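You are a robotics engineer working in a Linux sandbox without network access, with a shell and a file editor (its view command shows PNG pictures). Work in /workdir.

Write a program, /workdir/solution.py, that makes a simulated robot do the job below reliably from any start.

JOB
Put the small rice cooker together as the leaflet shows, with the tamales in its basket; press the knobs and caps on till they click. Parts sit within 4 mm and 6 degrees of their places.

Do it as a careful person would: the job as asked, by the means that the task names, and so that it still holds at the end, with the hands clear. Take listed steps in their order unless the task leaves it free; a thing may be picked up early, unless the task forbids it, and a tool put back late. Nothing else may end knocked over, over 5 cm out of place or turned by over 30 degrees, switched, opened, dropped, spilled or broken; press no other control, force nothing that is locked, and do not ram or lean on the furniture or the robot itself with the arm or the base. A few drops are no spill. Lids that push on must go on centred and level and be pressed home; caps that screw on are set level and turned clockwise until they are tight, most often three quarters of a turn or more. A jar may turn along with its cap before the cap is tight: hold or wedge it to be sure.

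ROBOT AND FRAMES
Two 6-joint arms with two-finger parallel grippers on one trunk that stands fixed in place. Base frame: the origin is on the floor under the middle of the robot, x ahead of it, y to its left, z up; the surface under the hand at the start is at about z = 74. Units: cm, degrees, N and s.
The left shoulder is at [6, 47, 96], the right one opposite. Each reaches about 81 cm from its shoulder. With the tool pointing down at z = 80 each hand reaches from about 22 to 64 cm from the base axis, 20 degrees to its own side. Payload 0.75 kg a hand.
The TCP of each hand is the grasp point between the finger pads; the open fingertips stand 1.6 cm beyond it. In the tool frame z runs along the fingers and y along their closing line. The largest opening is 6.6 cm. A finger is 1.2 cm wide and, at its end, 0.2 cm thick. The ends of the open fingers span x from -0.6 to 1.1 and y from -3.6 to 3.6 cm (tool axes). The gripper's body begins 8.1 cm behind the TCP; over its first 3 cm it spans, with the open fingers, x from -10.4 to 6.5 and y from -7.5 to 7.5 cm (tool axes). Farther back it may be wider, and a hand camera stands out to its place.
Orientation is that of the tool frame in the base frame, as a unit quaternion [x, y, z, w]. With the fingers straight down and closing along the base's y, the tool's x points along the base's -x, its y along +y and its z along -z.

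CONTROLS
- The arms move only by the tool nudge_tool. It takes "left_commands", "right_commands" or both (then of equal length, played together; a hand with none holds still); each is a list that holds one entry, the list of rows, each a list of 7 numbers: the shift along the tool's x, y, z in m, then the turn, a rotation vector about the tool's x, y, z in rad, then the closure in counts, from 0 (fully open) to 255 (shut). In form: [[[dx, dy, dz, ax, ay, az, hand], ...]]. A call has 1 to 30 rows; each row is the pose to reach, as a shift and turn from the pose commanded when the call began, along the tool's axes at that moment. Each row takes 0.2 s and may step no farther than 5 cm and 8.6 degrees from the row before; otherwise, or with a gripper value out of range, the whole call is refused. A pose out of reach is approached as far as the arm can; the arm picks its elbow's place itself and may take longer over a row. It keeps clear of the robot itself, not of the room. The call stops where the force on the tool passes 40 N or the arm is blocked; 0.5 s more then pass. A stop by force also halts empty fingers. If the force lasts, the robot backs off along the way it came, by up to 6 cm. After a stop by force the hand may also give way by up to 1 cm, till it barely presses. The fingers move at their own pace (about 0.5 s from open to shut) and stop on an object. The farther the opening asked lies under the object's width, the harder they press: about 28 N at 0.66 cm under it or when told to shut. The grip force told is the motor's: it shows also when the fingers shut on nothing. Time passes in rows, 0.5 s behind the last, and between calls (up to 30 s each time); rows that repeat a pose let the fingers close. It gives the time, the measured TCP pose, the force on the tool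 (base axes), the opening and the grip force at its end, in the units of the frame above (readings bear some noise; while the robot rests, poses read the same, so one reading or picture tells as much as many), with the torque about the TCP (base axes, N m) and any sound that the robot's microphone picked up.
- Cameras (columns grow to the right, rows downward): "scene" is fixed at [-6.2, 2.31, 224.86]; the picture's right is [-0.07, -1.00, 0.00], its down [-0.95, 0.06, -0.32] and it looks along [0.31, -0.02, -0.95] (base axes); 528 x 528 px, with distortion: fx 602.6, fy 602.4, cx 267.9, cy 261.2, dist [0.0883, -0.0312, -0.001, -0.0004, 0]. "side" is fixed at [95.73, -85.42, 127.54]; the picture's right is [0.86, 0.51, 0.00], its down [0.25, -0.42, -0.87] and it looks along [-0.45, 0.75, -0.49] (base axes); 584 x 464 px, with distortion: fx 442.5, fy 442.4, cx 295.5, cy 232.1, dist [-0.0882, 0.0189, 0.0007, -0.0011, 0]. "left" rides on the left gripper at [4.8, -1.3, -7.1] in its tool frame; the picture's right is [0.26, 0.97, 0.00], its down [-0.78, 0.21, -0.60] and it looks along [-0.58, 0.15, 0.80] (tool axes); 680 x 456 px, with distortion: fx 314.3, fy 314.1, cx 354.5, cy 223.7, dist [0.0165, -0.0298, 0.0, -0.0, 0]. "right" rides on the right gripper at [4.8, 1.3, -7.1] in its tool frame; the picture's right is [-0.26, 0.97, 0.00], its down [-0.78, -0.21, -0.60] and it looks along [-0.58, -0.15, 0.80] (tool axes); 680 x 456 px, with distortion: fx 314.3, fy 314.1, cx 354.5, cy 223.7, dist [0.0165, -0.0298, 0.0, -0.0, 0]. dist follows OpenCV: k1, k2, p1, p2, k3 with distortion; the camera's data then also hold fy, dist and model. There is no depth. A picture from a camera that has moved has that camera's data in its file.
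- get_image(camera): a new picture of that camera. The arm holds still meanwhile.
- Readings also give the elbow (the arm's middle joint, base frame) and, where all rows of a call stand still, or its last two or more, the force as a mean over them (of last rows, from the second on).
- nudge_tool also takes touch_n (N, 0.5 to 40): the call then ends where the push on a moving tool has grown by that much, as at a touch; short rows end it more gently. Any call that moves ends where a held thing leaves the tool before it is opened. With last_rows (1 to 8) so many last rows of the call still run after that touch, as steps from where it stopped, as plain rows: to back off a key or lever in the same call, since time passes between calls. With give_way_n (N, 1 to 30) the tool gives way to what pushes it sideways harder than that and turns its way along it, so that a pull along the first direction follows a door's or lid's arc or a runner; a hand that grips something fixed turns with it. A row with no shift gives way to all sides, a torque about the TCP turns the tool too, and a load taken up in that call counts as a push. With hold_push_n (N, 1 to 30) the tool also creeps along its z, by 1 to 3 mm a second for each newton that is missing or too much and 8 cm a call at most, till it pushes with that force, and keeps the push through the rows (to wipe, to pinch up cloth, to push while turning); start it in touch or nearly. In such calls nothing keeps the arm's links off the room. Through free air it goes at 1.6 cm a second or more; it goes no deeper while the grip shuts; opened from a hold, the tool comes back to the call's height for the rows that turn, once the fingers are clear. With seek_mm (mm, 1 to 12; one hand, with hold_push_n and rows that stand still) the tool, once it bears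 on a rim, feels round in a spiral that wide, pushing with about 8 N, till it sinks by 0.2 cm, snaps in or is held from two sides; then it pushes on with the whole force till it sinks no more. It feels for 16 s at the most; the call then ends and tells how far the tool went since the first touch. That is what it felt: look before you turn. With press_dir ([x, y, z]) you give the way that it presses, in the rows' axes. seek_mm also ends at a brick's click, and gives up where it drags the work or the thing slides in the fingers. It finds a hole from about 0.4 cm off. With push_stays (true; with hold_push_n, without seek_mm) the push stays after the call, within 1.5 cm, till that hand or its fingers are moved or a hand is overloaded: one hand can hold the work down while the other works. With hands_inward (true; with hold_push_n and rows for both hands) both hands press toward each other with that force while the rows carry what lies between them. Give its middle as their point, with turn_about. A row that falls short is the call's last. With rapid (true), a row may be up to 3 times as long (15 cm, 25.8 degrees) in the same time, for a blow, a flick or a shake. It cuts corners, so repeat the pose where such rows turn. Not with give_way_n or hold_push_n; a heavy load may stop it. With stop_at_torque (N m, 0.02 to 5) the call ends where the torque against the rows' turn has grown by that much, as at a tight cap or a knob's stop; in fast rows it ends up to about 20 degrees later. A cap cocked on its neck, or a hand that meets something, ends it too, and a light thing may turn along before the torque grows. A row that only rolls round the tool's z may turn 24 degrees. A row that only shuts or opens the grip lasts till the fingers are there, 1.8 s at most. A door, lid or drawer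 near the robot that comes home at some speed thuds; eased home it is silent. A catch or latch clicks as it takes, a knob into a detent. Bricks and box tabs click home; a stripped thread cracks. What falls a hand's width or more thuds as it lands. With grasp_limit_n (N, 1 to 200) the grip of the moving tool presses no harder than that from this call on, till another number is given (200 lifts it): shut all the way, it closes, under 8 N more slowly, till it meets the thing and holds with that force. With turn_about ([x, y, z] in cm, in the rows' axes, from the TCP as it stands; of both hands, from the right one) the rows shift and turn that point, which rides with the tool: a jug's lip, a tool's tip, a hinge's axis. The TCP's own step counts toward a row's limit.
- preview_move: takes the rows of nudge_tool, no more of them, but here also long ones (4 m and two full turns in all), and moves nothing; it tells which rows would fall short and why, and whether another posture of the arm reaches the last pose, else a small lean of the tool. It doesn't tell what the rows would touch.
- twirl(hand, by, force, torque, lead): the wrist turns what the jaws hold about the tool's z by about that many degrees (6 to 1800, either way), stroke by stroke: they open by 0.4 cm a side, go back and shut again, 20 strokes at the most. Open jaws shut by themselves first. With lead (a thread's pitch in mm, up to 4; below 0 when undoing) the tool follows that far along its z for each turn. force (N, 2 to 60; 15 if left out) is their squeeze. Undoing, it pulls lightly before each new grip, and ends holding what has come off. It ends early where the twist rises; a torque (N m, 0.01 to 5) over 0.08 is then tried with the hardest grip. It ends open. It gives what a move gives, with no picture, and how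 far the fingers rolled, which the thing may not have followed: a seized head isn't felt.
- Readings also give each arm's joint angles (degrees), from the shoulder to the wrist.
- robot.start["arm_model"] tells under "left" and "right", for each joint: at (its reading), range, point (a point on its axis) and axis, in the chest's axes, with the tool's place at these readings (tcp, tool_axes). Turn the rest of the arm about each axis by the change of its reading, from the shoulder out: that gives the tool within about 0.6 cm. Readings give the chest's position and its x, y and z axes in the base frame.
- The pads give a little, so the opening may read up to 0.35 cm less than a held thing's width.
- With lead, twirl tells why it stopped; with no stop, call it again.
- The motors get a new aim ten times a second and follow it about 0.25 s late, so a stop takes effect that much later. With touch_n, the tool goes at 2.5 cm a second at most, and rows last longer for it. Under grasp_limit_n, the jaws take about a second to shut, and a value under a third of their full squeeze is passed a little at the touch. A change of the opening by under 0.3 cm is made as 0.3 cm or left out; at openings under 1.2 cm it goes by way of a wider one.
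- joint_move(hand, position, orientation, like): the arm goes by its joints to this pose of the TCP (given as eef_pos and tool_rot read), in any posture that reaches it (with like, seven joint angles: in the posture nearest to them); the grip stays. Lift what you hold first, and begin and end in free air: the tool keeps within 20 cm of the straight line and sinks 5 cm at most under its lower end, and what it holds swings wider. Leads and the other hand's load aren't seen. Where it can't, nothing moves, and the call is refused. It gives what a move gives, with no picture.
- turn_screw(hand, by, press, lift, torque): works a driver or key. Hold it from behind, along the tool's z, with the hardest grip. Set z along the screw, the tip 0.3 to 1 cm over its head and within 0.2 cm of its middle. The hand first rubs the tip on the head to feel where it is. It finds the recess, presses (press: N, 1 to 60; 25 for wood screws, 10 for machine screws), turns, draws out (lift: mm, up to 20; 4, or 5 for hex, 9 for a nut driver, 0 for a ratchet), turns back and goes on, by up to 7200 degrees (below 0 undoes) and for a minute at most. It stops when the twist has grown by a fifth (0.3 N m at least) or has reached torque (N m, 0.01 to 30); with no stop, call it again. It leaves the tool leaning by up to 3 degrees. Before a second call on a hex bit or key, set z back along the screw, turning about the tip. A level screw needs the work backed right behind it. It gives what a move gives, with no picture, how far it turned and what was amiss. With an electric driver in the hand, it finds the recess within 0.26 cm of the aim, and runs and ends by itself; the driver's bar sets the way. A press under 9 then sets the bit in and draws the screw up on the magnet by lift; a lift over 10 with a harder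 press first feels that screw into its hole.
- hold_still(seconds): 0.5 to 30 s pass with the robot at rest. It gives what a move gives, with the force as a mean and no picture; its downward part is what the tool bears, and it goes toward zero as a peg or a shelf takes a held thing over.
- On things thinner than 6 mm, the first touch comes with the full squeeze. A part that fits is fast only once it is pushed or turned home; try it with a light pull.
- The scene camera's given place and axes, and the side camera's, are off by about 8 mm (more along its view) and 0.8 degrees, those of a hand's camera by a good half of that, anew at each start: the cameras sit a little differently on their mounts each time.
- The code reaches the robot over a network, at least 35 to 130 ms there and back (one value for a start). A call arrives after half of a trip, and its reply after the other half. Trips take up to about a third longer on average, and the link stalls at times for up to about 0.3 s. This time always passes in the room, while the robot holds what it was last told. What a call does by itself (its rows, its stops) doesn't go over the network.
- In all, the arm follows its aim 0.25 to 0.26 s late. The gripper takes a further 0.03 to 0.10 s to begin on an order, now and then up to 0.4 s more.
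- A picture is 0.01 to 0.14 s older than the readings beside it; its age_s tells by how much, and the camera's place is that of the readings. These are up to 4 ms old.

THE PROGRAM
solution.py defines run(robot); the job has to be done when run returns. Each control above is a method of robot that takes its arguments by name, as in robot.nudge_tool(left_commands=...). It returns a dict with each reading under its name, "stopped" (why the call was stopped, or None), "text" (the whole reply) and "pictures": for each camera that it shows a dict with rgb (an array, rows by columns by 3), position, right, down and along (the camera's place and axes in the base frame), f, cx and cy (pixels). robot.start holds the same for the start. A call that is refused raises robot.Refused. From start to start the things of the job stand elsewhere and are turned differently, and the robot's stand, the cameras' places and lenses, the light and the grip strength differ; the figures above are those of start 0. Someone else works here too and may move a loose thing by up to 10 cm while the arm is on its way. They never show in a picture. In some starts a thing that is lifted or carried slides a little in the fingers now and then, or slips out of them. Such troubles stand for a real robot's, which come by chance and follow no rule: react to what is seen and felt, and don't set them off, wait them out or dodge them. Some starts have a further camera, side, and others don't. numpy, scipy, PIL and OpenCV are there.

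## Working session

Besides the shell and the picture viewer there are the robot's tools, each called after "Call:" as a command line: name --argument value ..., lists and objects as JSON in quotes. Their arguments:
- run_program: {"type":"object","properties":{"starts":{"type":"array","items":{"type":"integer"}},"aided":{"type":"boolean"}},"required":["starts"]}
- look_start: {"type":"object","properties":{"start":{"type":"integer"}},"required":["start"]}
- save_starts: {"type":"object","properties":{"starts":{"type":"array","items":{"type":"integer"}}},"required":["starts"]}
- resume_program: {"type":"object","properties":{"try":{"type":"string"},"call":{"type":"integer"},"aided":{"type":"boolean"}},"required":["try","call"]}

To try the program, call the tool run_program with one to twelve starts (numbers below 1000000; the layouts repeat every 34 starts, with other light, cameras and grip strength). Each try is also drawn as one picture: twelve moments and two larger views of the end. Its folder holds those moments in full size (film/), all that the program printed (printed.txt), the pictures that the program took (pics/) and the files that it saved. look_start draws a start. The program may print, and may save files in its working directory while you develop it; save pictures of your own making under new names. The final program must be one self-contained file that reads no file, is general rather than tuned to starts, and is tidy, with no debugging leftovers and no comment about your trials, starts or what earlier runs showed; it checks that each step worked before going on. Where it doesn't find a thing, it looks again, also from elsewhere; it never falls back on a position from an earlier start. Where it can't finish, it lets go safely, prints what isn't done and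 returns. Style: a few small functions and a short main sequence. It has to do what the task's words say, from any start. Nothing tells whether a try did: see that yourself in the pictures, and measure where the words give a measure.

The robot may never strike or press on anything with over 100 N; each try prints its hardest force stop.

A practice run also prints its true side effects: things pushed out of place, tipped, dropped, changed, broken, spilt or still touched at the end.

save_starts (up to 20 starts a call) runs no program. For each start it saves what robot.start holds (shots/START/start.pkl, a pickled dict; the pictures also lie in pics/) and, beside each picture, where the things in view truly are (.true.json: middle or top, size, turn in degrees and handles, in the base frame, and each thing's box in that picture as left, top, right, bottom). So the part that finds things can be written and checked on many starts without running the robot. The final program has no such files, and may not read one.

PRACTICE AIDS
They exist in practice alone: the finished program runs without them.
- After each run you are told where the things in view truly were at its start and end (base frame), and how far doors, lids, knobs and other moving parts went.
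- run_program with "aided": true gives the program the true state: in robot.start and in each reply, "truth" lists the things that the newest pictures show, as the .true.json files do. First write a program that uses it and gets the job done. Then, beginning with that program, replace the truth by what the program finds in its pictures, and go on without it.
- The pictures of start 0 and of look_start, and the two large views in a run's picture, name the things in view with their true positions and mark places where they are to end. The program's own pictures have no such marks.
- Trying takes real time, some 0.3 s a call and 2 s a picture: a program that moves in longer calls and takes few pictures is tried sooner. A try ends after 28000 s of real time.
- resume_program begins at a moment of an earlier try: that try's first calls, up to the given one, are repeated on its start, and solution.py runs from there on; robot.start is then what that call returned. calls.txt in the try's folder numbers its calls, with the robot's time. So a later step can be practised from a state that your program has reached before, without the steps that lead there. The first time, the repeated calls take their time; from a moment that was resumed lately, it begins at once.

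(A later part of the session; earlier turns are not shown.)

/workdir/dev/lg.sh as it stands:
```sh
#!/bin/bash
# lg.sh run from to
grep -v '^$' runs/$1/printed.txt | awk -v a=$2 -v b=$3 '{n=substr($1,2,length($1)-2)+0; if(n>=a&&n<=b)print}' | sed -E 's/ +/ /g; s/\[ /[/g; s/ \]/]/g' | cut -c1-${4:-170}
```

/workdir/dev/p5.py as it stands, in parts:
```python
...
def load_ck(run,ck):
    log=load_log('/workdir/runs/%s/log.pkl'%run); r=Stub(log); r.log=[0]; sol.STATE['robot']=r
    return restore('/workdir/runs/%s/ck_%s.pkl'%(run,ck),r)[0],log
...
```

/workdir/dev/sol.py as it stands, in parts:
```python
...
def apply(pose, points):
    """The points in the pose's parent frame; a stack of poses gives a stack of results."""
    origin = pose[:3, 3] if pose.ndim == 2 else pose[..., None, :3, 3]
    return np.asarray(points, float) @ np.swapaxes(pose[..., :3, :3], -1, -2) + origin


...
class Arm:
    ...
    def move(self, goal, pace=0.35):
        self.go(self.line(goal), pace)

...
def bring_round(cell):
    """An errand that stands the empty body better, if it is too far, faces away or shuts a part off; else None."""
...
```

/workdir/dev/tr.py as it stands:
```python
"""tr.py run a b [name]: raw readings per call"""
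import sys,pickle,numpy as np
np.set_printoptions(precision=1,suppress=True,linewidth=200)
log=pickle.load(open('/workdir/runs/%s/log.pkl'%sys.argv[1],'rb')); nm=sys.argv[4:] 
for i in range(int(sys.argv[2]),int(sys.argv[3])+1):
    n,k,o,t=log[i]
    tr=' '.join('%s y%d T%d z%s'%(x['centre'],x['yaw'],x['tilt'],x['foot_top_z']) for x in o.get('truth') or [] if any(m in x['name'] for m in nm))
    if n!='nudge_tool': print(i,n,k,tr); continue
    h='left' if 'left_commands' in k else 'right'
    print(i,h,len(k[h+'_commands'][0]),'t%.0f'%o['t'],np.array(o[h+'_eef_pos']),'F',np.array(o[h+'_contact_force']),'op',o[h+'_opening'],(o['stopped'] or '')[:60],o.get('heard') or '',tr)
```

Call:
run_program --starts '[2,7,10,12,15,17,27,28,32,38]' --aided true

```text
start 2: the program ran to its end; ended at 260 s after 151 calls; force stops 9, the hardest at 40 N; side effects: sc body is still touched; picture: runs/016_start2/film.png
truly, at the start (base frame, cm): small cooker body middle [37.5, 2.2, 79.7], turned 2.0 degrees; small inner pot middle [50.4, 27.0, 79.1], turned -90.0 degrees; steamer basket middle [50.2, -21.2, 76.9], turned -90.0 degrees; tamale middle [28.1, 23.5, 75.5], turned -90.0 degrees; tamale middle [33.2, 23.5, 75.5], turned -90.0 degrees; tamale middle [38.3, 23.5, 75.5], turned -90.0 degrees; inner lid middle [31.7, -41.3, 77.0], turned 88.0 degrees; outer lid middle [35.0, 40.4, 76.4], turned -90.0 degrees; float valve middle [59.4, 56.9, 75.3], turned -89.0 degrees; drip cup middle [47.2, -34.1, 76.8], turned 176.0 degrees; paddle holder middle [55.1, 3.0, 77.0], turned -108.0 degrees; rice paddle middle [45.2, -51.5, 82.5], turned 27.0 degrees; lid knob middle [57.2, 41.9, 75.5], turned 52.0 degrees; vent cap middle [27.6, -23.9, 75.2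], turned 117.0 degrees; timer knob middle [36.9, -22.7, 75.3], turned -118.0 degrees; button cap middle [50.1, 38.8, 75.2], turned -49.0 degrees
truly, at the end (base frame, cm): small cooker body middle [36.1, -6.6, 80.0], turned -1.0 degrees; small inner pot middle [50.4, 27.0, 79.1], turned -90.0 degrees; steamer basket middle [50.2, -21.2, 76.9], turned -90.0 degrees; tamale middle [28.1, 23.5, 75.5], turned -90.0 degrees; tamale middle [33.2, 23.5, 75.5], turned -90.0 degrees; tamale middle [38.3, 23.5, 75.5], turned -90.0 degrees; inner lid middle [31.7, -41.3, 77.0], turned 88.0 degrees; outer lid middle [35.0, 40.4, 76.4], turned -90.0 degrees; float valve middle [59.4, 56.9, 75.3], turned -89.0 degrees; drip cup middle [47.2, -34.1, 76.8], turned 176.0 degrees; paddle holder middle [55.1, 3.0, 77.0], turned -108.0 degrees; rice paddle middle [45.2, -51.5, 82.5], turned 27.0 degrees; lid knob middle [57.2, 41.9, 75.5], turned 52.0 degrees; vent cap middle [27.6, -23.9, 75.2], turned 117.0 degrees; timer knob middle [36.9, -22.7, 75.3], turned -118.0 degrees; button cap middle [50.1, 38.8, 75.2], turned -49.0 degrees

start 7: the program did not end by itself; ended at 62 s after 37 calls; force stops 0; side effects: none; picture: runs/016_start7/film.png
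truly, at the start (base frame, cm): small cooker body middle [45.3, -3.4, 79.7], turned 1.0 degrees; small inner pot middle [55.4, 22.0, 79.1], turned -90.0 degrees; steamer basket middle [55.2, -26.2, 76.9], turned -90.0 degrees; tamale middle [30.7, 17.5, 75.5], turned 20.0 degrees; tamale middle [38.2, 18.5, 75.5], turned -90.0 degrees; tamale middle [43.3, 18.5, 75.5], turned -90.0 degrees; inner lid middle [38.5, -48.3, 77.0], turned -103.0 degrees; outer lid middle [40.0, 35.4, 76.4], turned -90.0 degrees; float valve middle [62.6, 0.9, 75.3], turned 132.0 degrees; drip cup middle [29.1, -28.1, 76.4], turned -150.0 degrees; paddle holder middle [29.6, 4.8, 77.0], turned -108.0 degrees; rice paddle middle [69.3, -22.9, 82.5], turned -163.0 degrees; lid knob middle [59.4, 51.3, 75.1], turned -21.0 degrees; vent cap middle [60.3, -6.1, 74.8], turned 105.0 degrees; timer knob middle [38.2, -30.0, 75.3], turned 74.0 degrees; button cap middle [39.2, 52.7, 74.8], turned -110.0 degrees
truly, at the end (base frame, cm): small cooker body middle [45.3, -3.4, 79.7], turned 1.0 degrees; small inner pot middle [55.4, 22.0, 79.1], turned -90.0 degrees; steamer basket middle [55.2, -26.2, 76.9], turned -90.0 degrees; tamale middle [30.7, 17.5, 75.5], turned 20.0 degrees; tamale middle [38.2, 18.5, 75.5], turned -90.0 degrees; tamale middle [43.3, 18.5, 75.5], turned -90.0 degrees; inner lid middle [38.5, -48.3, 77.0], turned -103.0 degrees; outer lid middle [40.0, 35.4, 76.4], turned -90.0 degrees; float valve middle [62.6, 0.9, 75.3], turned 132.0 degrees; drip cup middle [29.1, -28.1, 76.4], turned -150.0 degrees; paddle holder middle [29.6, 4.8, 77.0], turned -108.0 degrees; rice paddle middle [69.3, -22.9, 82.5], turned -163.0 degrees; lid knob middle [59.4, 51.3, 75.1],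 turned -21.0 degrees; vent cap middle [60.3, -6.1, 74.8], turned 105.0 degrees; timer knob middle [38.2, -30.0, 75.3], turned 74.0 degrees; button cap middle [39.2, 52.7, 74.8], turned -110.0 degrees
[5] find leaflet 0.82
[5] find body 0.71
[5] find basket 0.61
[5] find pot 0.58
[5] find outer lid 0.78
[5] find inner lid 0.53

start 10: the program ran to its end; ended at 232 s after 131 calls; force stops 5, the hardest at 40 N; side effects: sc body is still touched; picture: runs/016_start10/film.png
truly, at the start (base frame, cm): small cooker body middle [49.6, 3.2, 79.7], turned -172.0 degrees; small inner pot middle [55.4, 27.0, 79.1], turned -90.0 degrees; steamer basket middle [55.2, -21.2, 76.9], turned -90.0 degrees; tamale middle [33.1, 23.5, 75.5], turned -90.0 degrees; tamale middle [38.2, 23.5, 75.5], turned -90.0 degrees; tamale middle [43.3, 23.5, 75.5], turned -90.0 degrees; inner lid middle [35.5, -35.7, 77.0], turned 95.0 degrees; outer lid middle [40.0, 40.4, 76.4], turned -90.0 degrees; float valve middle [58.7, 56.9, 75.3], turned 135.0 degrees; drip cup middle [37.4, -14.9, 76.8], turned -14.0 degrees; paddle holder middle [30.9, -4.9, 77.0], turned -156.0 degrees; rice paddle middle [69.9, -19.0, 82.5], turned -154.0 degrees; lid knob middle [52.0, 54.7, 75.1], turned 46.0 degrees; vent cap middle [53.9, -46.1, 74.8], turned -141.0 degrees; timer knob middle [31.3, -14.2, 75.3], turned 56.0 degrees; button cap middle [61.4, 40.4, 75.2], turned 177.0 degrees
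truly, at the end (base frame, cm): small cooker body middle [36.7, 8.2, 80.2], turned -148.0 degrees; small inner pot middle [55.4, 27.0, 79.1], turned -90.0 degrees; steamer basket middle [55.2, -21.2, 76.9], turned -90.0 degrees; tamale middle [32.1, 25.2, 75.5], turned -99.0 degrees; tamale middle [38.1, 23.9, 75.5], turned -92.0 degrees; tamale middle [43.3, 23.5, 75.5], turned -90.0 degrees; inner lid middle [35.5, -35.7, 77.0], turned 95.0 degrees; outer lid middle [40.0, 40.4, 76.4], turned -90.0 degrees; float valve middle [58.7, 56.9, 75.3], turned 135.0 degrees; drip cup middle [37.4, -14.9, 76.8], turned -14.0 degrees; paddle holder middle [30.9, -4.9, 77.0], turned -156.0 degrees; rice paddle middle [69.9, -19.0, 82.5], turned -154.0 degrees; lid knob middle [52.0, 54.7, 75.1], turned 46.0 degrees; vent cap middle [53.9, -46.1, 74.8], turned -141.0 degrees; timer knob middle [31.3, -14.2, 75.3], turned 56.0 degrees; button cap middle [61.4, 40.4, 75.2], turned 177.0 degrees

start 12: the program ran to its end; ended at 812 s after 519 calls; force stops 3, the hardest at 40 N; side effects: none; picture: runs/016_start12/film.png
truly, at the start (base frame, cm): small cooker body middle [53.7, 2.5, 79.7], turned -89.0 degrees; small inner pot middle [60.4, 27.0, 79.1], turned -90.0 degrees; steamer basket middle [72.1, -22.0, 76.8], turned 178.0 degrees; tamale middle [33.8, 25.6, 75.1], turned 101.0 degrees; tamale middle [45.9, 32.3, 75.5], turned 18.0 degrees; tamale middle [48.3, 23.5, 75.5], turned -90.0 degrees; inner lid middle [40.3, -40.4, 77.0], turned -81.0 degrees; outer lid middle [45.3, 50.0, 76.4], turned 169.0 degrees; float valve middle [71.4, 16.8, 75.3], turned 143.0 degrees; drip cup middle [39.2, -21.8, 76.8], turned -90.0 degrees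; paddle holder middle [59.4, -19.5, 77.4], turned 157.0 degrees; rice paddle middle [70.4, -47.9, 82.5], turned -155.0 degrees; lid knob middle [67.9, 55.9, 75.1], turned 142.0 degrees; vent cap middle [60.1, -47.5, 74.8], turned -98.0 degrees; timer knob middle [37.3, -1.4, 74.9], turned -33.0 degrees; button cap middle [60.5, 42.9, 75.2], turned -4.0 degrees
truly, at the end (base frame, cm): small cooker body middle [50.0, 6.5, 79.7], turned -120.0 degrees; small inner pot middle [52.3, 5.1, 82.7], turned 171.0 degrees; steamer basket middle [52.2, 5.1, 89.1], turned -120.0 degrees; tamale middle [52.3, 5.0, 89.0], turned 60.0 degrees; tamale middle [55.7, 3.0, 89.0], turned 61.0 degrees; tamale middle [48.5, 7.2, 89.0], turned -120.0 degrees; inner lid middle [52.1, 5.1, 93.5], turned 38.0 degrees; outer lid middle [52.1, 5.1, 93.1], turned -116.0 degrees; float valve middle [54.5, 10.1, 93.6], turned 126.0 degrees; drip cup middle [49.6, 17.3, 81.6], turned 150.0 degrees; paddle holder middle [40.4, 1.1, 80.9], turned 88.0 degrees; rice paddle middle [40.3, 1.1, 86.9], turned -72.0 degrees; lid knob middle [52.1, 5.1, 96.2], turned 42.0 degrees; vent cap middle [49.7, 0.2, 94.4], turned -145.0 degrees; timer knob middle [42.4, 13.7, 78.9], turned -132.0 degrees; button cap middle [39.8, 9.2, 78.8], turned -53.0 degrees

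start 15: the program ran to its end; ended at 965 s after 601 calls; force stops 4, the hardest at 50 N; side effects: small cooker right is still touched; picture: runs/016_start15/film.png
truly, at the start (base frame, cm): small cooker body middle [44.9, -4.2, 79.7], turned -89.0 degrees; small inner pot middle [54.1, 19.5, 79.1], turned -91.0 degrees; steamer basket middle [53.2, -28.7, 76.9], turned -87.0 degrees; tamale middle [31.8, 16.3, 75.5], turned -91.0 degrees; tamale middle [28.5, -2.2, 75.1], turned -98.0 degrees; tamale middle [38.3, 14.7, 75.5], turned 109.0 degrees; inner lid middle [38.3, -43.1, 77.0], turned -87.0 degrees; outer lid middle [38.9, 33.1, 76.4], turned -91.0 degrees; float valve middle [62.4, 53.8, 75.3], turned 71.0 degrees; drip cup middle [32.2, -30.4, 76.8], turned -87.0 degrees; paddle holder middle [38.6, -25.7, 77.4], turned -87.0 degrees; rice paddle middle [66.6, -58.1, 74.9], turned 38.0 degrees; lid knob middle [52.2, 42.8, 75.4], turned 56.0 degrees; vent cap middle [54.3, -40.4, 75.2], turned -50.0 degrees; timer knob middle [29.0, -10.8, 74.9], turned -15.0 degrees; button cap middle [57.6, 32.7, 75.2], turned -93.0 degrees
truly, at the end (base frame, cm): small cooker body middle [44.9, -4.2, 79.7], turned -89.0 degrees; small inner pot middle [47.4, -4.2, 82.7], turned -169.0 degrees; steamer basket middle [47.3, -4.1, 89.1], turned 91.0 degrees; tamale middle [43.1, -4.2, 89.0], turned -89.0 degrees; tamale middle [51.7, -4.1, 89.0], turned -91.0 degrees; tamale middle [47.2, -4.1, 89.0], turned 91.0 degrees; inner lid middle [47.2, -4.2, 93.5], turned -138.0 degrees; outer lid middle [47.2, -4.1, 93.1], turned -87.0 degrees; float valve middle [46.9, 1.4, 93.6], turned -7.0 degrees; drip cup middle [39.0, 4.9, 81.6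], turned -43.0 degrees; paddle holder middle [39.6, -13.8, 80.9], turned -176.0 degrees; rice paddle middle [42.6, -29.8, 75.3], turned 27.0 degrees; lid knob middle [47.2, -4.2, 96.2], turned -34.0 degrees; vent cap middle [47.6, -9.6, 94.4], turned -134.0 degrees; timer knob middle [34.7, -2.0, 78.9], turned -25.0 degrees; button cap middle [34.8, -7.2, 78.8], turned -76.0 degrees

start 17: the program ran to its end; ended at 200 s after 100 calls; force stops 5, the hardest at 40 N; side effects: sc body is still touched; picture: runs/016_start17/film.png
truly, at the start (base frame, cm): small cooker body middle [50.4, 9.3, 79.7], turned 91.0 degrees; small inner pot middle [57.3, 31.5, 79.1], turned -89.0 degrees; steamer basket middle [55.2, -16.2, 76.9], turned -90.0 degrees; tamale middle [35.1, 27.7, 75.5], turned -89.0 degrees; tamale middle [40.2, 27.7, 75.5], turned -89.0 degrees; tamale middle [45.3, 27.8, 75.5], turned -89.0 degrees; inner lid middle [36.1, -36.5, 77.0], turned 179.0 degrees; outer lid middle [41.7, 44.7, 76.4], turned -89.0 degrees; float valve middle [59.4, 41.4, 75.7], turned -150.0 degrees; drip cup middle [29.9, -16.6, 76.6], turned 128.0 degrees; paddle holder middle [31.6, 17.3, 77.0], turned 131.0 degrees; rice paddle middle [70.3, -38.3, 82.5], turned 146.0 degrees; lid knob middle [60.8, 55.1, 75.4], turned 133.0 degrees; vent cap middle [52.3, -47.5, 74.8], turned -27.0 degrees; timer knob middle [32.2, 9.9, 74.9], turned -119.0 degrees; button cap middle [54.9, 44.3, 75.2], turned -89.0 degrees
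truly, at the end (base frame, cm): small cooker body middle [34.7, -5.4, 80.0], turned 25.0 degrees; small inner pot middle [57.3, 31.5, 79.1], turned -89.0 degrees; steamer basket middle [55.4, -16.8, 76.9], turned -88.0 degrees; tamale middle [35.1, 27.7, 75.5], turned -89.0 degrees; tamale middle [40.2, 27.7, 75.5], turned -89.0 degrees; tamale middle [45.3, 27.8, 75.5], turned -89.0 degrees; inner lid middle [36.1, -36.5, 77.0], turned 179.0 degrees; outer lid middle [41.7, 44.7, 76.4], turned -89.0 degrees; float valve middle [59.4, 41.4, 75.7], turned -150.0 degrees; drip cup middle [30.1, -16.8, 76.7], turned 123.0 degrees; paddle holder middle [31.6, 17.3, 77.0], turned 131.0 degrees; rice paddle middle [70.3, -38.3, 82.5], turned 146.0 degrees; lid knob middle [60.8, 55.1, 75.4], turned 133.0 degrees; vent cap middle [52.3, -47.5, 74.8], turned -27.0 degrees; timer knob middle [32.2, 9.9, 74.9], turned -119.0 degrees; button cap middle [54.9, 44.3, 75.2], turned -89.0 degrees

start 27: the program ran to its end; ended at 727 s after 467 calls; force stops 0; side effects: none; picture: runs/016_start27/film.png
truly, at the start (base frame, cm): small cooker body middle [52.4, 3.1, 79.7], turned -90.0 degrees; small inner pot middle [60.4, 27.0, 79.1], turned -90.0 degrees; steamer basket middle [59.5, -19.2, 76.9], turned -175.0 degrees; tamale middle [36.6, 25.1, 75.5], turned 136.0 degrees; tamale middle [43.2, 23.5, 75.5], turned -90.0 degrees; tamale middle [34.9, 9.3, 75.1], turned 115.0 degrees; inner lid middle [47.4, -46.1, 76.9], turned 32.0 degrees; outer lid middle [45.0, 40.4, 76.4], turned -90.0 degrees; float valve middle [67.2, 44.6, 75.7], turned 94.0 degrees; drip cup middle [41.6, -23.4, 76.8], turned 6.0 degrees; paddle holder middle [45.5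, -14.7, 77.4], turned 95.0 degrees; rice paddle middle [58.3, -51.8, 74.9], turned -19.0 degrees; lid knob middle [63.6, 55.8, 75.1], turned 117.0 degrees; vent cap middle [74.3, -43.2, 74.8], turned -169.0 degrees; timer knob middle [35.2, -15.4, 75.2], turned 146.0 degrees; button cap middle [65.1, 37.4, 75.2], turned 89.0 degrees
truly, at the end (base frame, cm): small cooker body middle [52.4, 3.1, 79.7], turned -90.0 degrees; small inner pot middle [55.1, 3.0, 82.7], turned -177.0 degrees; steamer basket middle [55.0, 3.0, 89.1], turned -90.0 degrees; tamale middle [54.9, 3.0, 89.0], turned 90.0 degrees; tamale middle [59.1, 3.1, 89.0], turned -88.0 degrees; tamale middle [50.8, 2.9, 89.0], turned 91.0 degrees; inner lid middle [54.9, 3.0, 93.5], turned 153.0 degrees; outer lid middle [54.9, 3.0, 93.1], turned -90.0 degrees; float valve middle [54.8, 8.5, 93.6], turned -4.0 degrees; drip cup middle [46.7, 12.3, 81.6], turned -84.0 degrees; paddle holder middle [46.6, -6.5, 80.9], turned 2.0 degrees; rice paddle middle [46.5, -6.5, 86.9], turned 140.0 degrees; lid knob middle [54.9, 3.0, 96.2], turned 28.0 degrees; vent cap middle [54.9, -2.5, 94.4], turned -158.0 degrees; timer knob middle [42.2, 5.5, 78.9], turned 55.0 degrees; button cap middle [42.2, 0.3, 78.8], turned 130.0 degrees

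start 28: the program ran to its end; ended at 825 s after 512 calls; force stops 0; side effects: none; picture: runs/016_start28/film.png
truly, at the start (base frame, cm): small cooker body middle [48.0, -2.1, 79.7], turned -93.0 degrees; small inner pot middle [56.9, 21.1, 79.1], turned -90.0 degrees; steamer basket middle [56.3, -27.5, 76.9], turned -90.0 degrees; tamale middle [33.2, 21.7, 75.5], turned -132.0 degrees; tamale middle [30.7, 2.9, 75.1], turned -88.0 degrees; tamale middle [30.6, -11.6, 75.1], turned -108.0 degrees; inner lid middle [40.6, -41.0, 77.0], turned -90.0 degrees; outer lid middle [43.3, 41.7, 76.4], turned -90.0 degrees; float valve middle [43.9, 16.3, 75.7], turned -64.0 degrees; drip cup middle [54.7, -46.8, 76.8], turned -54.0 degrees; paddle holder middle [39.0, -21.6, 77.4], turned -23.0 degrees; rice paddle middle [60.0, -56.5, 82.5], turned 40.0 degrees; lid knob middle [58.7, 34.7, 75.5], turned -60.0 degrees; vent cap middle [67.3, -8.8, 74.8], turned -33.0 degrees; timer knob middle [28.3, -20.9, 74.9], turned 97.0 degrees; button cap middle [65.6, 48.7, 74.8], turned -26.0 degrees
truly, at the end (base frame, cm): small cooker body middle [47.8, -2.0, 79.7], turned -95.0 degrees; small inner pot middle [50.6, -2.4, 82.7], turned 174.0 degrees; steamer basket middle [50.6, -2.4, 89.1], turned -95.0 degrees; tamale middle [50.4, -2.4, 89.0], turned 85.0 degrees; tamale middle [54.9, -2.7, 89.0], turned -95.0 degrees; tamale middle [46.4, -2.1, 89.0], turned -95.0 degrees; inner lid middle [50.5, -2.4, 93.5], turned -145.0 degrees; outer lid middle [50.5, -2.4, 93.1], turned -94.0 degrees; float valve middle [50.9, 3.2, 93.6], turned -21.0 degrees; drip cup middle [42.8, 7.5, 81.6], turned 35.0 degrees; paddle holder middle [41.4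, -11.1, 80.9], turned -7.0 degrees; rice paddle middle [41.4, -11.1, 86.9], turned 133.0 degrees; lid knob middle [50.5, -2.4, 96.2], turned -155.0 degrees; vent cap middle [50.1, -7.8, 94.4], turned -97.0 degrees; timer knob middle [37.8, 1.3, 78.9], turned 2.0 degrees; button cap middle [37.4, -3.9, 78.8], turned -120.0 degrees

start 32: the program ran to its end; ended at 888 s after 536 calls; force stops 2, the hardest at 42 N; side effects: none; picture: runs/016_start32/film.png
truly, at the start (base frame, cm): small cooker body middle [48.5, -1.3, 79.7], turned -90.0 degrees; small inner pot middle [55.1, 21.0, 79.1], turned -91.0 degrees; steamer basket middle [53.8, -25.7, 76.9], turned -87.0 degrees; tamale middle [31.5, 19.8, 75.5], turned -71.0 degrees; tamale middle [60.4, 33.3, 75.5], turned 144.0 degrees; tamale middle [30.4, -10.2, 75.1], turned 107.0 degrees; inner lid middle [47.1, -47.2, 77.0], turned -7.0 degrees; outer lid middle [39.9, 34.6, 76.4], turned -91.0 degrees; float valve middle [47.3, 47.0, 75.3], turned 76.0 degrees; drip cup middle [29.3, -37.4, 76.7], turned 110.0 degrees; paddle holder middle [40.2, -33.5, 77.4], turned 54.0 degrees; rice paddle middle [72.7, -44.2, 74.9], turned -82.0 degrees; lid knob middle [62.0, 41.4, 75.5], turned -155.0 degrees; vent cap middle [70.7, -53.6, 74.8], turned 156.0 degrees; timer knob middle [39.7, -27.8, 75.3], turned 9.0 degrees; button cap middle [52.6, 53.3, 74.8], turned -124.0 degrees
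truly, at the end (base frame, cm): small cooker body middle [48.4, -1.3, 79.7], turned -90.0 degrees; small inner pot middle [51.1, -1.3, 82.7], turned 179.0 degrees; steamer basket middle [51.0, -1.4, 89.1], turned -89.0 degrees; tamale middle [50.9, -1.4, 89.0], turned -90.0 degrees; tamale middle [55.1, -1.2, 89.0], turned 90.0 degrees; inner lid middle [50.9, -1.5, 93.5], turned -46.0 degrees; outer lid middle [51.0, -1.4, 93.1], turned -89.0 degrees; float valve middle [50.8, 4.0, 93.6], turned -47.0 degrees; drip cup middle [42.6, 7.8, 81.6], turned 2.0 degrees; paddle holder middle [42.9, -10.7, 80.9], turned -31.0 degrees; rice paddle middle [42.8, -10.7, 86.9], turned -70.0 degrees; lid knob middle [50.9, -1.5, 96.2], turned 116.0 degrees; vent cap middle [51.1, -6.9, 94.4], turned 167.0 degrees; timer knob middle [38.2, 1.1, 78.9], turned 38.0 degrees; button cap middle [38.3, -4.1, 78.8], turned 146.0 degrees; pot mat middle [47.2, 28.1, 74.7], turned -91.0 degrees

start 38: the program ran to its end; ended at 943 s after 586 calls; force stops 3, the hardest at 40 N; side effects: none; picture: runs/016_start38/film.png
truly, at the start (base frame, cm): small cooker body middle [57.4, 4.3, 79.7], turned -91.0 degrees; small inner pot middle [65.4, 27.0, 79.1], turned -90.0 degrees; steamer basket middle [67.9, -25.4, 76.9], turned -93.0 degrees; tamale middle [43.1, 23.5, 75.5], turned -90.0 degrees; tamale middle [48.2, 23.5, 75.5], turned -90.0 degrees; tamale middle [53.3, 23.5, 75.5], turned -90.0 degrees; inner lid middle [46.9, -41.2, 77.0], turned 172.0 degrees; outer lid middle [50.0, 40.4, 76.4], turned -90.0 degrees; float valve middle [59.0, 56.5, 75.3], turned 179.0 degrees; drip cup middle [38.8, -21.6, 76.4], turned -138.0 degrees; paddle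 holder middle [40.8, 0.0, 77.0], turned -166.0 degrees; rice paddle middle [67.7, -46.8, 82.9], turned 54.0 degrees; lid knob middle [68.9, 54.5, 75.1], turned 43.0 degrees; vent cap middle [74.7, -39.5, 75.2], turned 137.0 degrees; timer knob middle [40.1, -6.2, 74.9], turned 74.0 degrees; button cap middle [39.5, 15.5, 74.8], turned 12.0 degrees
truly, at the end (base frame, cm): small cooker body middle [53.8, 7.8, 79.7], turned -120.0 degrees; small inner pot middle [56.1, 6.4, 82.7], turned -149.0 degrees; steamer basket middle [56.1, 6.4, 89.1], turned -120.0 degrees; tamale middle [59.9, 4.3, 89.0], turned -117.0 degrees; tamale middle [52.6, 8.6, 89.0], turned -120.0 degrees; tamale middle [56.2, 6.3, 89.0], turned -120.0 degrees; inner lid middle [56.1, 6.3, 93.5], turned -68.0 degrees; outer lid middle [56.1, 6.4, 93.1], turned -118.0 degrees; float valve middle [58.7, 11.3, 93.6], turned 60.0 degrees; drip cup middle [53.4, 18.6, 81.6], turned 102.0 degrees; paddle holder middle [44.1, 2.3, 80.9], turned 150.0 degrees; rice paddle middle [44.1, 2.3, 86.9], turned 105.0 degrees; lid knob middle [56.1, 6.3, 96.2], turned -47.0 degrees; vent cap middle [53.5, 1.6, 94.4], turned -172.0 degrees; timer knob middle [46.2, 15.0, 78.9], turned -6.0 degrees; button cap middle [43.6, 10.5, 78.8], turned -78.0 degrees
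```

```bash
cd /workdir; ls runs/016_start7; tail -5 runs/016_start7/printed.txt; tail -3 runs/016_start7/calls.txt; python dev/score.py 016 2>&1 | tail -12; python dev/tr.py 016_start2 41 66 body; dev/lg.sh 016_start2 37 70 | grep -v find
```

```text
calls.txt
film
film.png
pics
printed.txt
solution.py
[5] find body 0.71
[5] find basket 0.61
[5] find pot 0.58
[5] find outer lid 0.78
[5] find inner lid 0.53
35 59.4 s nudge_tool
36 59.4 s get_image
37 62.0 s nudge_tool
15   14 
17   0 
2    0 
27   15 
28   15 
32   15 pae 1.0/-27
38   15 ta1 1.3/3 pae 0.0/-2
Traceback (most recent call last):
  File "/workdir/dev/score.py", line 30, in <module>
    log=pickle.load(open(run+'/log.pkl','rb')); E={}; last=None
                    ~~~~^^^^^^^^^^^^^^^^^^^^^
FileNotFoundError: [Errno 2] No such file or directory: '/workdir/runs/016_start7/log.pkl'
41 left 2 t84 [28.8  4.7 89.7] F [-4.3  6.3  2. ] op 4.42   [42.6, 5.8, 79.7] y3 T0 z[74.0, 85.5]
42 right 2 t85 [ 21.8 -27.7 106.2] F [-1.2 -2.2 -0.2] op 6.59   [42.6, 5.8, 79.7] y3 T0 z[74.0, 85.5]
43 left 11 t88 [ 24.4  26.9 104.8] F [ 4.4 -5.6  1.6] op 4.42   [42.6, 5.8, 79.7] y3 T0 z[74.0, 85.5]
44 left 2 t89 [ 24.3  27.  104.7] F [ 3.7 -3.1 -0.1] op 6.59   [42.6, 5.8, 79.7] y3 T0 z[74.0, 85.5]
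45 right 8 t91 [ 24.1 -17.4 105. ] F [ 1.6 -0.4  4.2] op 6.59   [42.6, 5.8, 79.7] y3 T0 z[74.0, 85.5]
46 get_image {'camera': 'left'} [42.6, 5.8, 79.7] y3 T0 z[74.0, 85.5]
47 get_image {'camera': 'right'} [42.6, 5.8, 79.7] y3 T0 z[74.0, 85.5]
48 right 8 t95 [ 22.2 -27.9 105.8] F [-0.6  1.2 -4.7] op 6.59   [42.6, 5.8, 79.7] y3 T0 z[74.0, 85.5]
49 left 6 t97 [ 30.9  22.8 104.2] F [-1.9  3.2 -2.7] op 6.59   [42.6, 5.8, 79.7] y3 T0 z[74.0, 85.5]
50 get_image {'camera': 'left'} [42.6, 5.8, 79.7] y3 T0 z[74.0, 85.5]
51 left 9 t100 [ 22.9  13.1 104. ] F [-4.1  6.8 -3.5] op 6.59   [42.6, 5.8, 79.7] y3 T0 z[74.0, 85.5]
52 get_image {'camera': 'left'} [42.6, 5.8, 79.7] y3 T0 z[74.0, 85.5]
53 left 8 t104 [ 22.1  27.8 106. ] F [ 3.4 -5.9  3.3] op 6.59   [42.6, 5.8, 79.7] y3 T0 z[74.0, 85.5]
54 right 2 t105 [ 22.3 -27.8 106.1] F [-0.9  0.  -2.6] op 4.42   [42.6, 5.8, 79.7] y3 T0 z[74.0, 85.5]
55 right 14 t109 [46.7  1.8 88.8] F [-5.1 -7.   1.4] op 4.42   [42.6, 5.8, 79.7] y3 T0 z[74.0, 85.5]
56 get_image {'camera': 'right'} [42.6, 5.8, 79.7] y3 T0 z[74.0, 85.5]
57 right 7 t111 [48.5  4.  85.2] F [ -9.6 -11.2   1.6] op 4.42   [42.6, 5.8, 79.7] y3 T0 z[74.0, 85.5]
58 get_image {'camera': 'right'} [42.6, 5.8, 79.7] y3 T0 z[74.0, 85.5]
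59 right 2 t113 [48.5  4.  85.2] F [-8.8 -8.6  1.7] op 1.44   [42.6, 5.7, 79.7] y3 T0 z[74.0, 85.5]
60 right 5 t114 [48.6  4.2 85.3] F [-1.8 -1.8 -5.4] op 1.44   [42.6, 5.8, 79.8] y4 T0 z[74.0, 85.5]
61 right 9 t117 [48.3  3.4 86.2] F [  7.2   9.5 -19.2] op 1.47   [42.3, 4.7, 80.3] y4 T3 z[73.7, 87.0]
62 right 6 t118 [48.4  3.4 86.3] F [ 0.7 -0.6 -5.4] op 1.47 stopped in row 4 (right hand): the arm was blocked; the comm  [42.4, 4.6, 80.4] y5 T4 z[73.6, 87.2]
63 left 2 t119 [ 22.   28.  105.9] F [ 0.5 -0.4  1.3] op 6.59   [42.4, 4.6, 80.4] y5 T3 z[73.6, 87.1]
64 right 2 t120 [48.4  3.3 86.2] F [-0.3 -2.2 -5. ] op 1.47   [42.4, 4.6, 80.3] y5 T3 z[73.7, 87.0]
65 right 7 t123 [48.2  2.8 86.9] F [ -3.2  -3.  -15.1] op 1.54   [42.2, 3.8, 80.8] y5 T6 z[73.4, 88.2]
66 right 5 t124 [47.9  2.2 85.3] F [-11.6 -12.4  -2.7] op 1.41 stopped in row 4 (right hand): the force on the tool passed   [41.9, 3.9, 79.8] y2 T0 z[74.0, 85.6]
[37] checkpoint 37 t=61
[37] plan body left 0.0 (array([42., 6.]), np.float64(-72.0)) tilt 20.0 lean 0.0 -3.9 -8.4
[40] pick body 0.08/0.03 | err [0. 0. 0.] T0 dy0
[40] TROUBLE the body is not where it was
[47] inspect body 0.23/0.26 | err [0. 0. 0.] T0 dy0
[52] search body 2 0.75
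[52] checkpoint 52 t=100
[52] plan body right 0.02 (array([41., 7.]), np.float64(-72.0)) tilt 30.0 lean 0.0 -3.9 6.4
[56] pick body 0.66/0.53 | err [0. 0. 0.] T0 dy0
[58] pick body 0.58/0.35 | err [0. 0. 0.] T0 dy0
[59] grip 1.44 26.9 [-0.07 0.03 0.06]
[62] TROUBLE the right arm was stopped: stopped in row 4 (right hand): the arm was blocked; the commanded pose is now the measured one
[66] TROUBLE the right arm was stopped: stopped in row 4 (right hand): the force on the tool passed its limit at 40 N (the readings are from after the stop); the commande
[70] TROUBLE the right arm was stopped: stopped in row 5 (right hand): the force on the tool passed its limit at 40 N (the readings are from after the stop); the commande
```

```bash
cd /workdir/dev; export OMP_NUM_THREADS=1; cat > p15.py <<'E'
from p5 import *
import resource
c,log=load_ck('015_start7',37)
taken=np.vstack([apply(t.pose,t.shape.corners)[:,:2] for t in c.things]); c.bounds=np.array([taken.min(0),taken.max(0)]).clip((24,-58),(72,58))
print(resource.getrusage(0).ru_maxrss/1e3); t=time.time(); e=bring_round(c); print(time.time()-t, e and e.move.target[:2,3], resource.getrusage(0).ru_maxrss/1e3)
E
python p15.py; cd ..;  for s in 12 15 27 28 32 38; do echo == $s; grep -aE "TROUBLE|ALL DONE|plan (body|paddle [lr])|Error|Trouble" runs/016_start$s/printed.txt | cut -c1-130; done
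```

```text
132.056
10.704523086547852 [42.78 -4.24] 188.956
== 12
[37] plan body left 0.01 (array([55.,  8.]), np.float64(-58.0))  tilt 25.0 lean 0.0 -3.8 -1.6
[46] TROUBLE the left arm was stopped: stopped in row 5 (left hand): the arm was blocked; the commanded pose is now the measured o
[49] TROUBLE the left arm was stopped: stopped in row 2 (left hand): the force on the tool passed its limit at 40 N (the readings 
[52] TROUBLE the left arm was stopped: stopped in row 2 (left hand): the force on the tool passed its limit at 40 N (the readings 
[55] TROUBLE the left arm was stopped: stopped in row 2 (left hand): the force on the tool passed its limit at 40 N (the readings 
[485] plan paddle right 0.3 True  tilt 55.0 lean 0.0 0.0 -0.1
ALL DONE []
== 15
[224] TROUBLE the left arm was stopped: stopped in row 5 (left hand): the held thing left the tool; the commanded pose is now the 
[465] TROUBLE no arm can take the paddle to its place
[474] TROUBLE no arm can take the paddle to its place
[484] TROUBLE no arm can take the paddle to its place
[490] TROUBLE no arm can take the paddle to its place
[496] plan paddle right 8.37 (array([ 39., -24.]), np.float64(30.0))  tilt 120.0 lean 90.0 -3.0 0.0
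[517] plan paddle right 2.99 True  tilt 65.0 lean 0.0 0.0 0.0
[527] TROUBLE the right arm was stopped: stopped in row 5 (right hand): the force on the tool passed its limit at 41 N (the readin
[536] plan paddle right 2.93 True  tilt 55.0 lean 0.0 -0.0 0.2
[545] TROUBLE the right arm was stopped: stopped in row 2 (right hand): the force on the tool passed its limit at 40 N (the readin
[554] plan paddle right 3.56 True  tilt 55.0 lean 0.0 0.0 -0.1
[560] TROUBLE the right arm was stopped: stopped in row 2 (right hand): the force on the tool passed its limit at 43 N (the readin
[569] plan paddle right 4.96 True  tilt 75.0 lean 0.0 0.0 0.3
[583] TROUBLE the paddle has slipped
[595] plan paddle right 5.11 True  tilt 55.0 lean 0.0 0.0 -0.1
[601] TROUBLE the right arm was stopped: stopped in row 2 (right hand): the force on the tool passed its limit at 50 N (the readin
    raise Trouble(f"the {steps[0].name} could not be put in its place")
<run_path>.Trouble: the paddle could not be put in its place
== 27
[434] plan paddle right 1.55 True  tilt 60.0 lean 0.0 0.0 -0.1
ALL DONE []
== 28
[385] TROUBLE the paddle holder is not where it was
[478] plan paddle right 0.11 True  tilt 40.0 lean 0.0 0.0 -0.4
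ALL DONE []
== 32
[429] TROUBLE no arm can take the paddle to its place
[438] plan paddle right 12.7 (array([ 42., -27.]), np.float64(30.0))  tilt 115.0 lean 90.0 -3.0 0.0
[461] plan paddle right 4.26 True  tilt 55.0 lean 0.0 0.0 0.0
[471] TROUBLE the right arm was stopped: stopped in row 4 (right hand): the force on the tool passed its limit at 42 N (the readin
[480] plan paddle right 3.32 True  tilt 60.0 lean 0.0 0.0 -0.1
[485] TROUBLE the right arm was stopped: stopped in row 5 (right hand): the force on the tool passed its limit at 40 N (the readin
[494] plan paddle right 3.24 True  tilt 60.0 lean 0.0 0.0 0.2
ALL DONE []
== 38
[37] plan body left 0.03 (array([54.,  6.]), np.float64(-31.0))  tilt 30.0 lean 0.0 -3.8 -0.2
[48] TROUBLE the left arm was stopped: stopped in row 4 (left hand): the arm was blocked; the commanded pose is now the measured o
[51] TROUBLE the left arm was stopped: stopped in row 2 (left hand): the force on the tool passed its limit at 40 N (the readings 
[54] TROUBLE the left arm was stopped: stopped in row 2 (left hand): the force on the tool passed its limit at 40 N (the readings 
[57] TROUBLE the left arm was stopped: stopped in row 5 (left hand): the force on the tool passed its limit at 40 N (the readings 
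[546] plan paddle right 0.08 True  tilt 40.0 lean 0.0 0.0 -0.4
ALL DONE []
```

```bash
cd /workdir; wc -l src/*.py; ls dev runs | head -150
```

```text
   80 src/a_geometry.py
  183 src/b_shapes.py
  142 src/c_vision.py
  157 src/d_belief.py
  201 src/e_arm.py
  191 src/f_find.py
  149 src/g_plan.py
  239 src/h_cell.py
  500 src/i_job.py
 1842 total
dev:
D.json
D1.json
D2.2.json
an1.py
an2.py
an3.py
an4.py
an5.py
an6.py
an7.py
ba.py
ba2.py
base.py
c1.py
c2.py
c3.py
cal_36.pkl
cal_40.pkl
cal_44.pkl
cal_48.pkl
cal_59.pkl
cal_61.pkl
cal_66.pkl
cal_68.pkl
core.py
dbg.py
dims.py
ed.py
ex1.py
ex2.py
ex3.py
fing.py
grid.py
hid.pkl
k1.py
k2.py
k3.py
k4.py
k5.py
k6.py
k7.py
lg.sh
m1.py
m2.py
mont.py
mounts.pkl
o1
o2
off.py
p1.py
p10.py
p11.py
p12.py
p13.py
p14.py
p15.py
p2.py
p3.py
p4.py
p5.py
p6.py
p7.py
p8.py
p9.py
p9b.py
plot.py
q1.py
q2.py
q3.py
q4.py
q5.py
q6.py
q7.py
q8.py
r1.py
r2.py
r3.py
r4.py
r5.py
rec.py
s1.py
s2.py
s3.py
s4.py
s5.py
s6.py
s7.py
score.py
sol.py
sv
t1.py
t2.py
t3.py
t4.py
t5.py
tr.py
v1.py
v2.py
v3.py
v4.py
v5.py
v6.py
v7.py
v8.py
v9.py

runs:
003_start14
004_start0
005_start0
006_start0
006_start1
006_start3
007_start34
008_start36
008_start40
008_start44
008_start48
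008_start59
008_start61
008_start66
008_start68
009_start0
010_start0
011_start0
012_start0
012_start1
012_start18
012_start5
012_start8
012_start9
013_start11
013_start18
013_start19
013_start21
013_start23
013_start29
013_start30
013_start33
013_start5
013_start9
014_start39
014_start43
014_start52
014_start53
014_start55
014_start57
015_start14
015_start20
```

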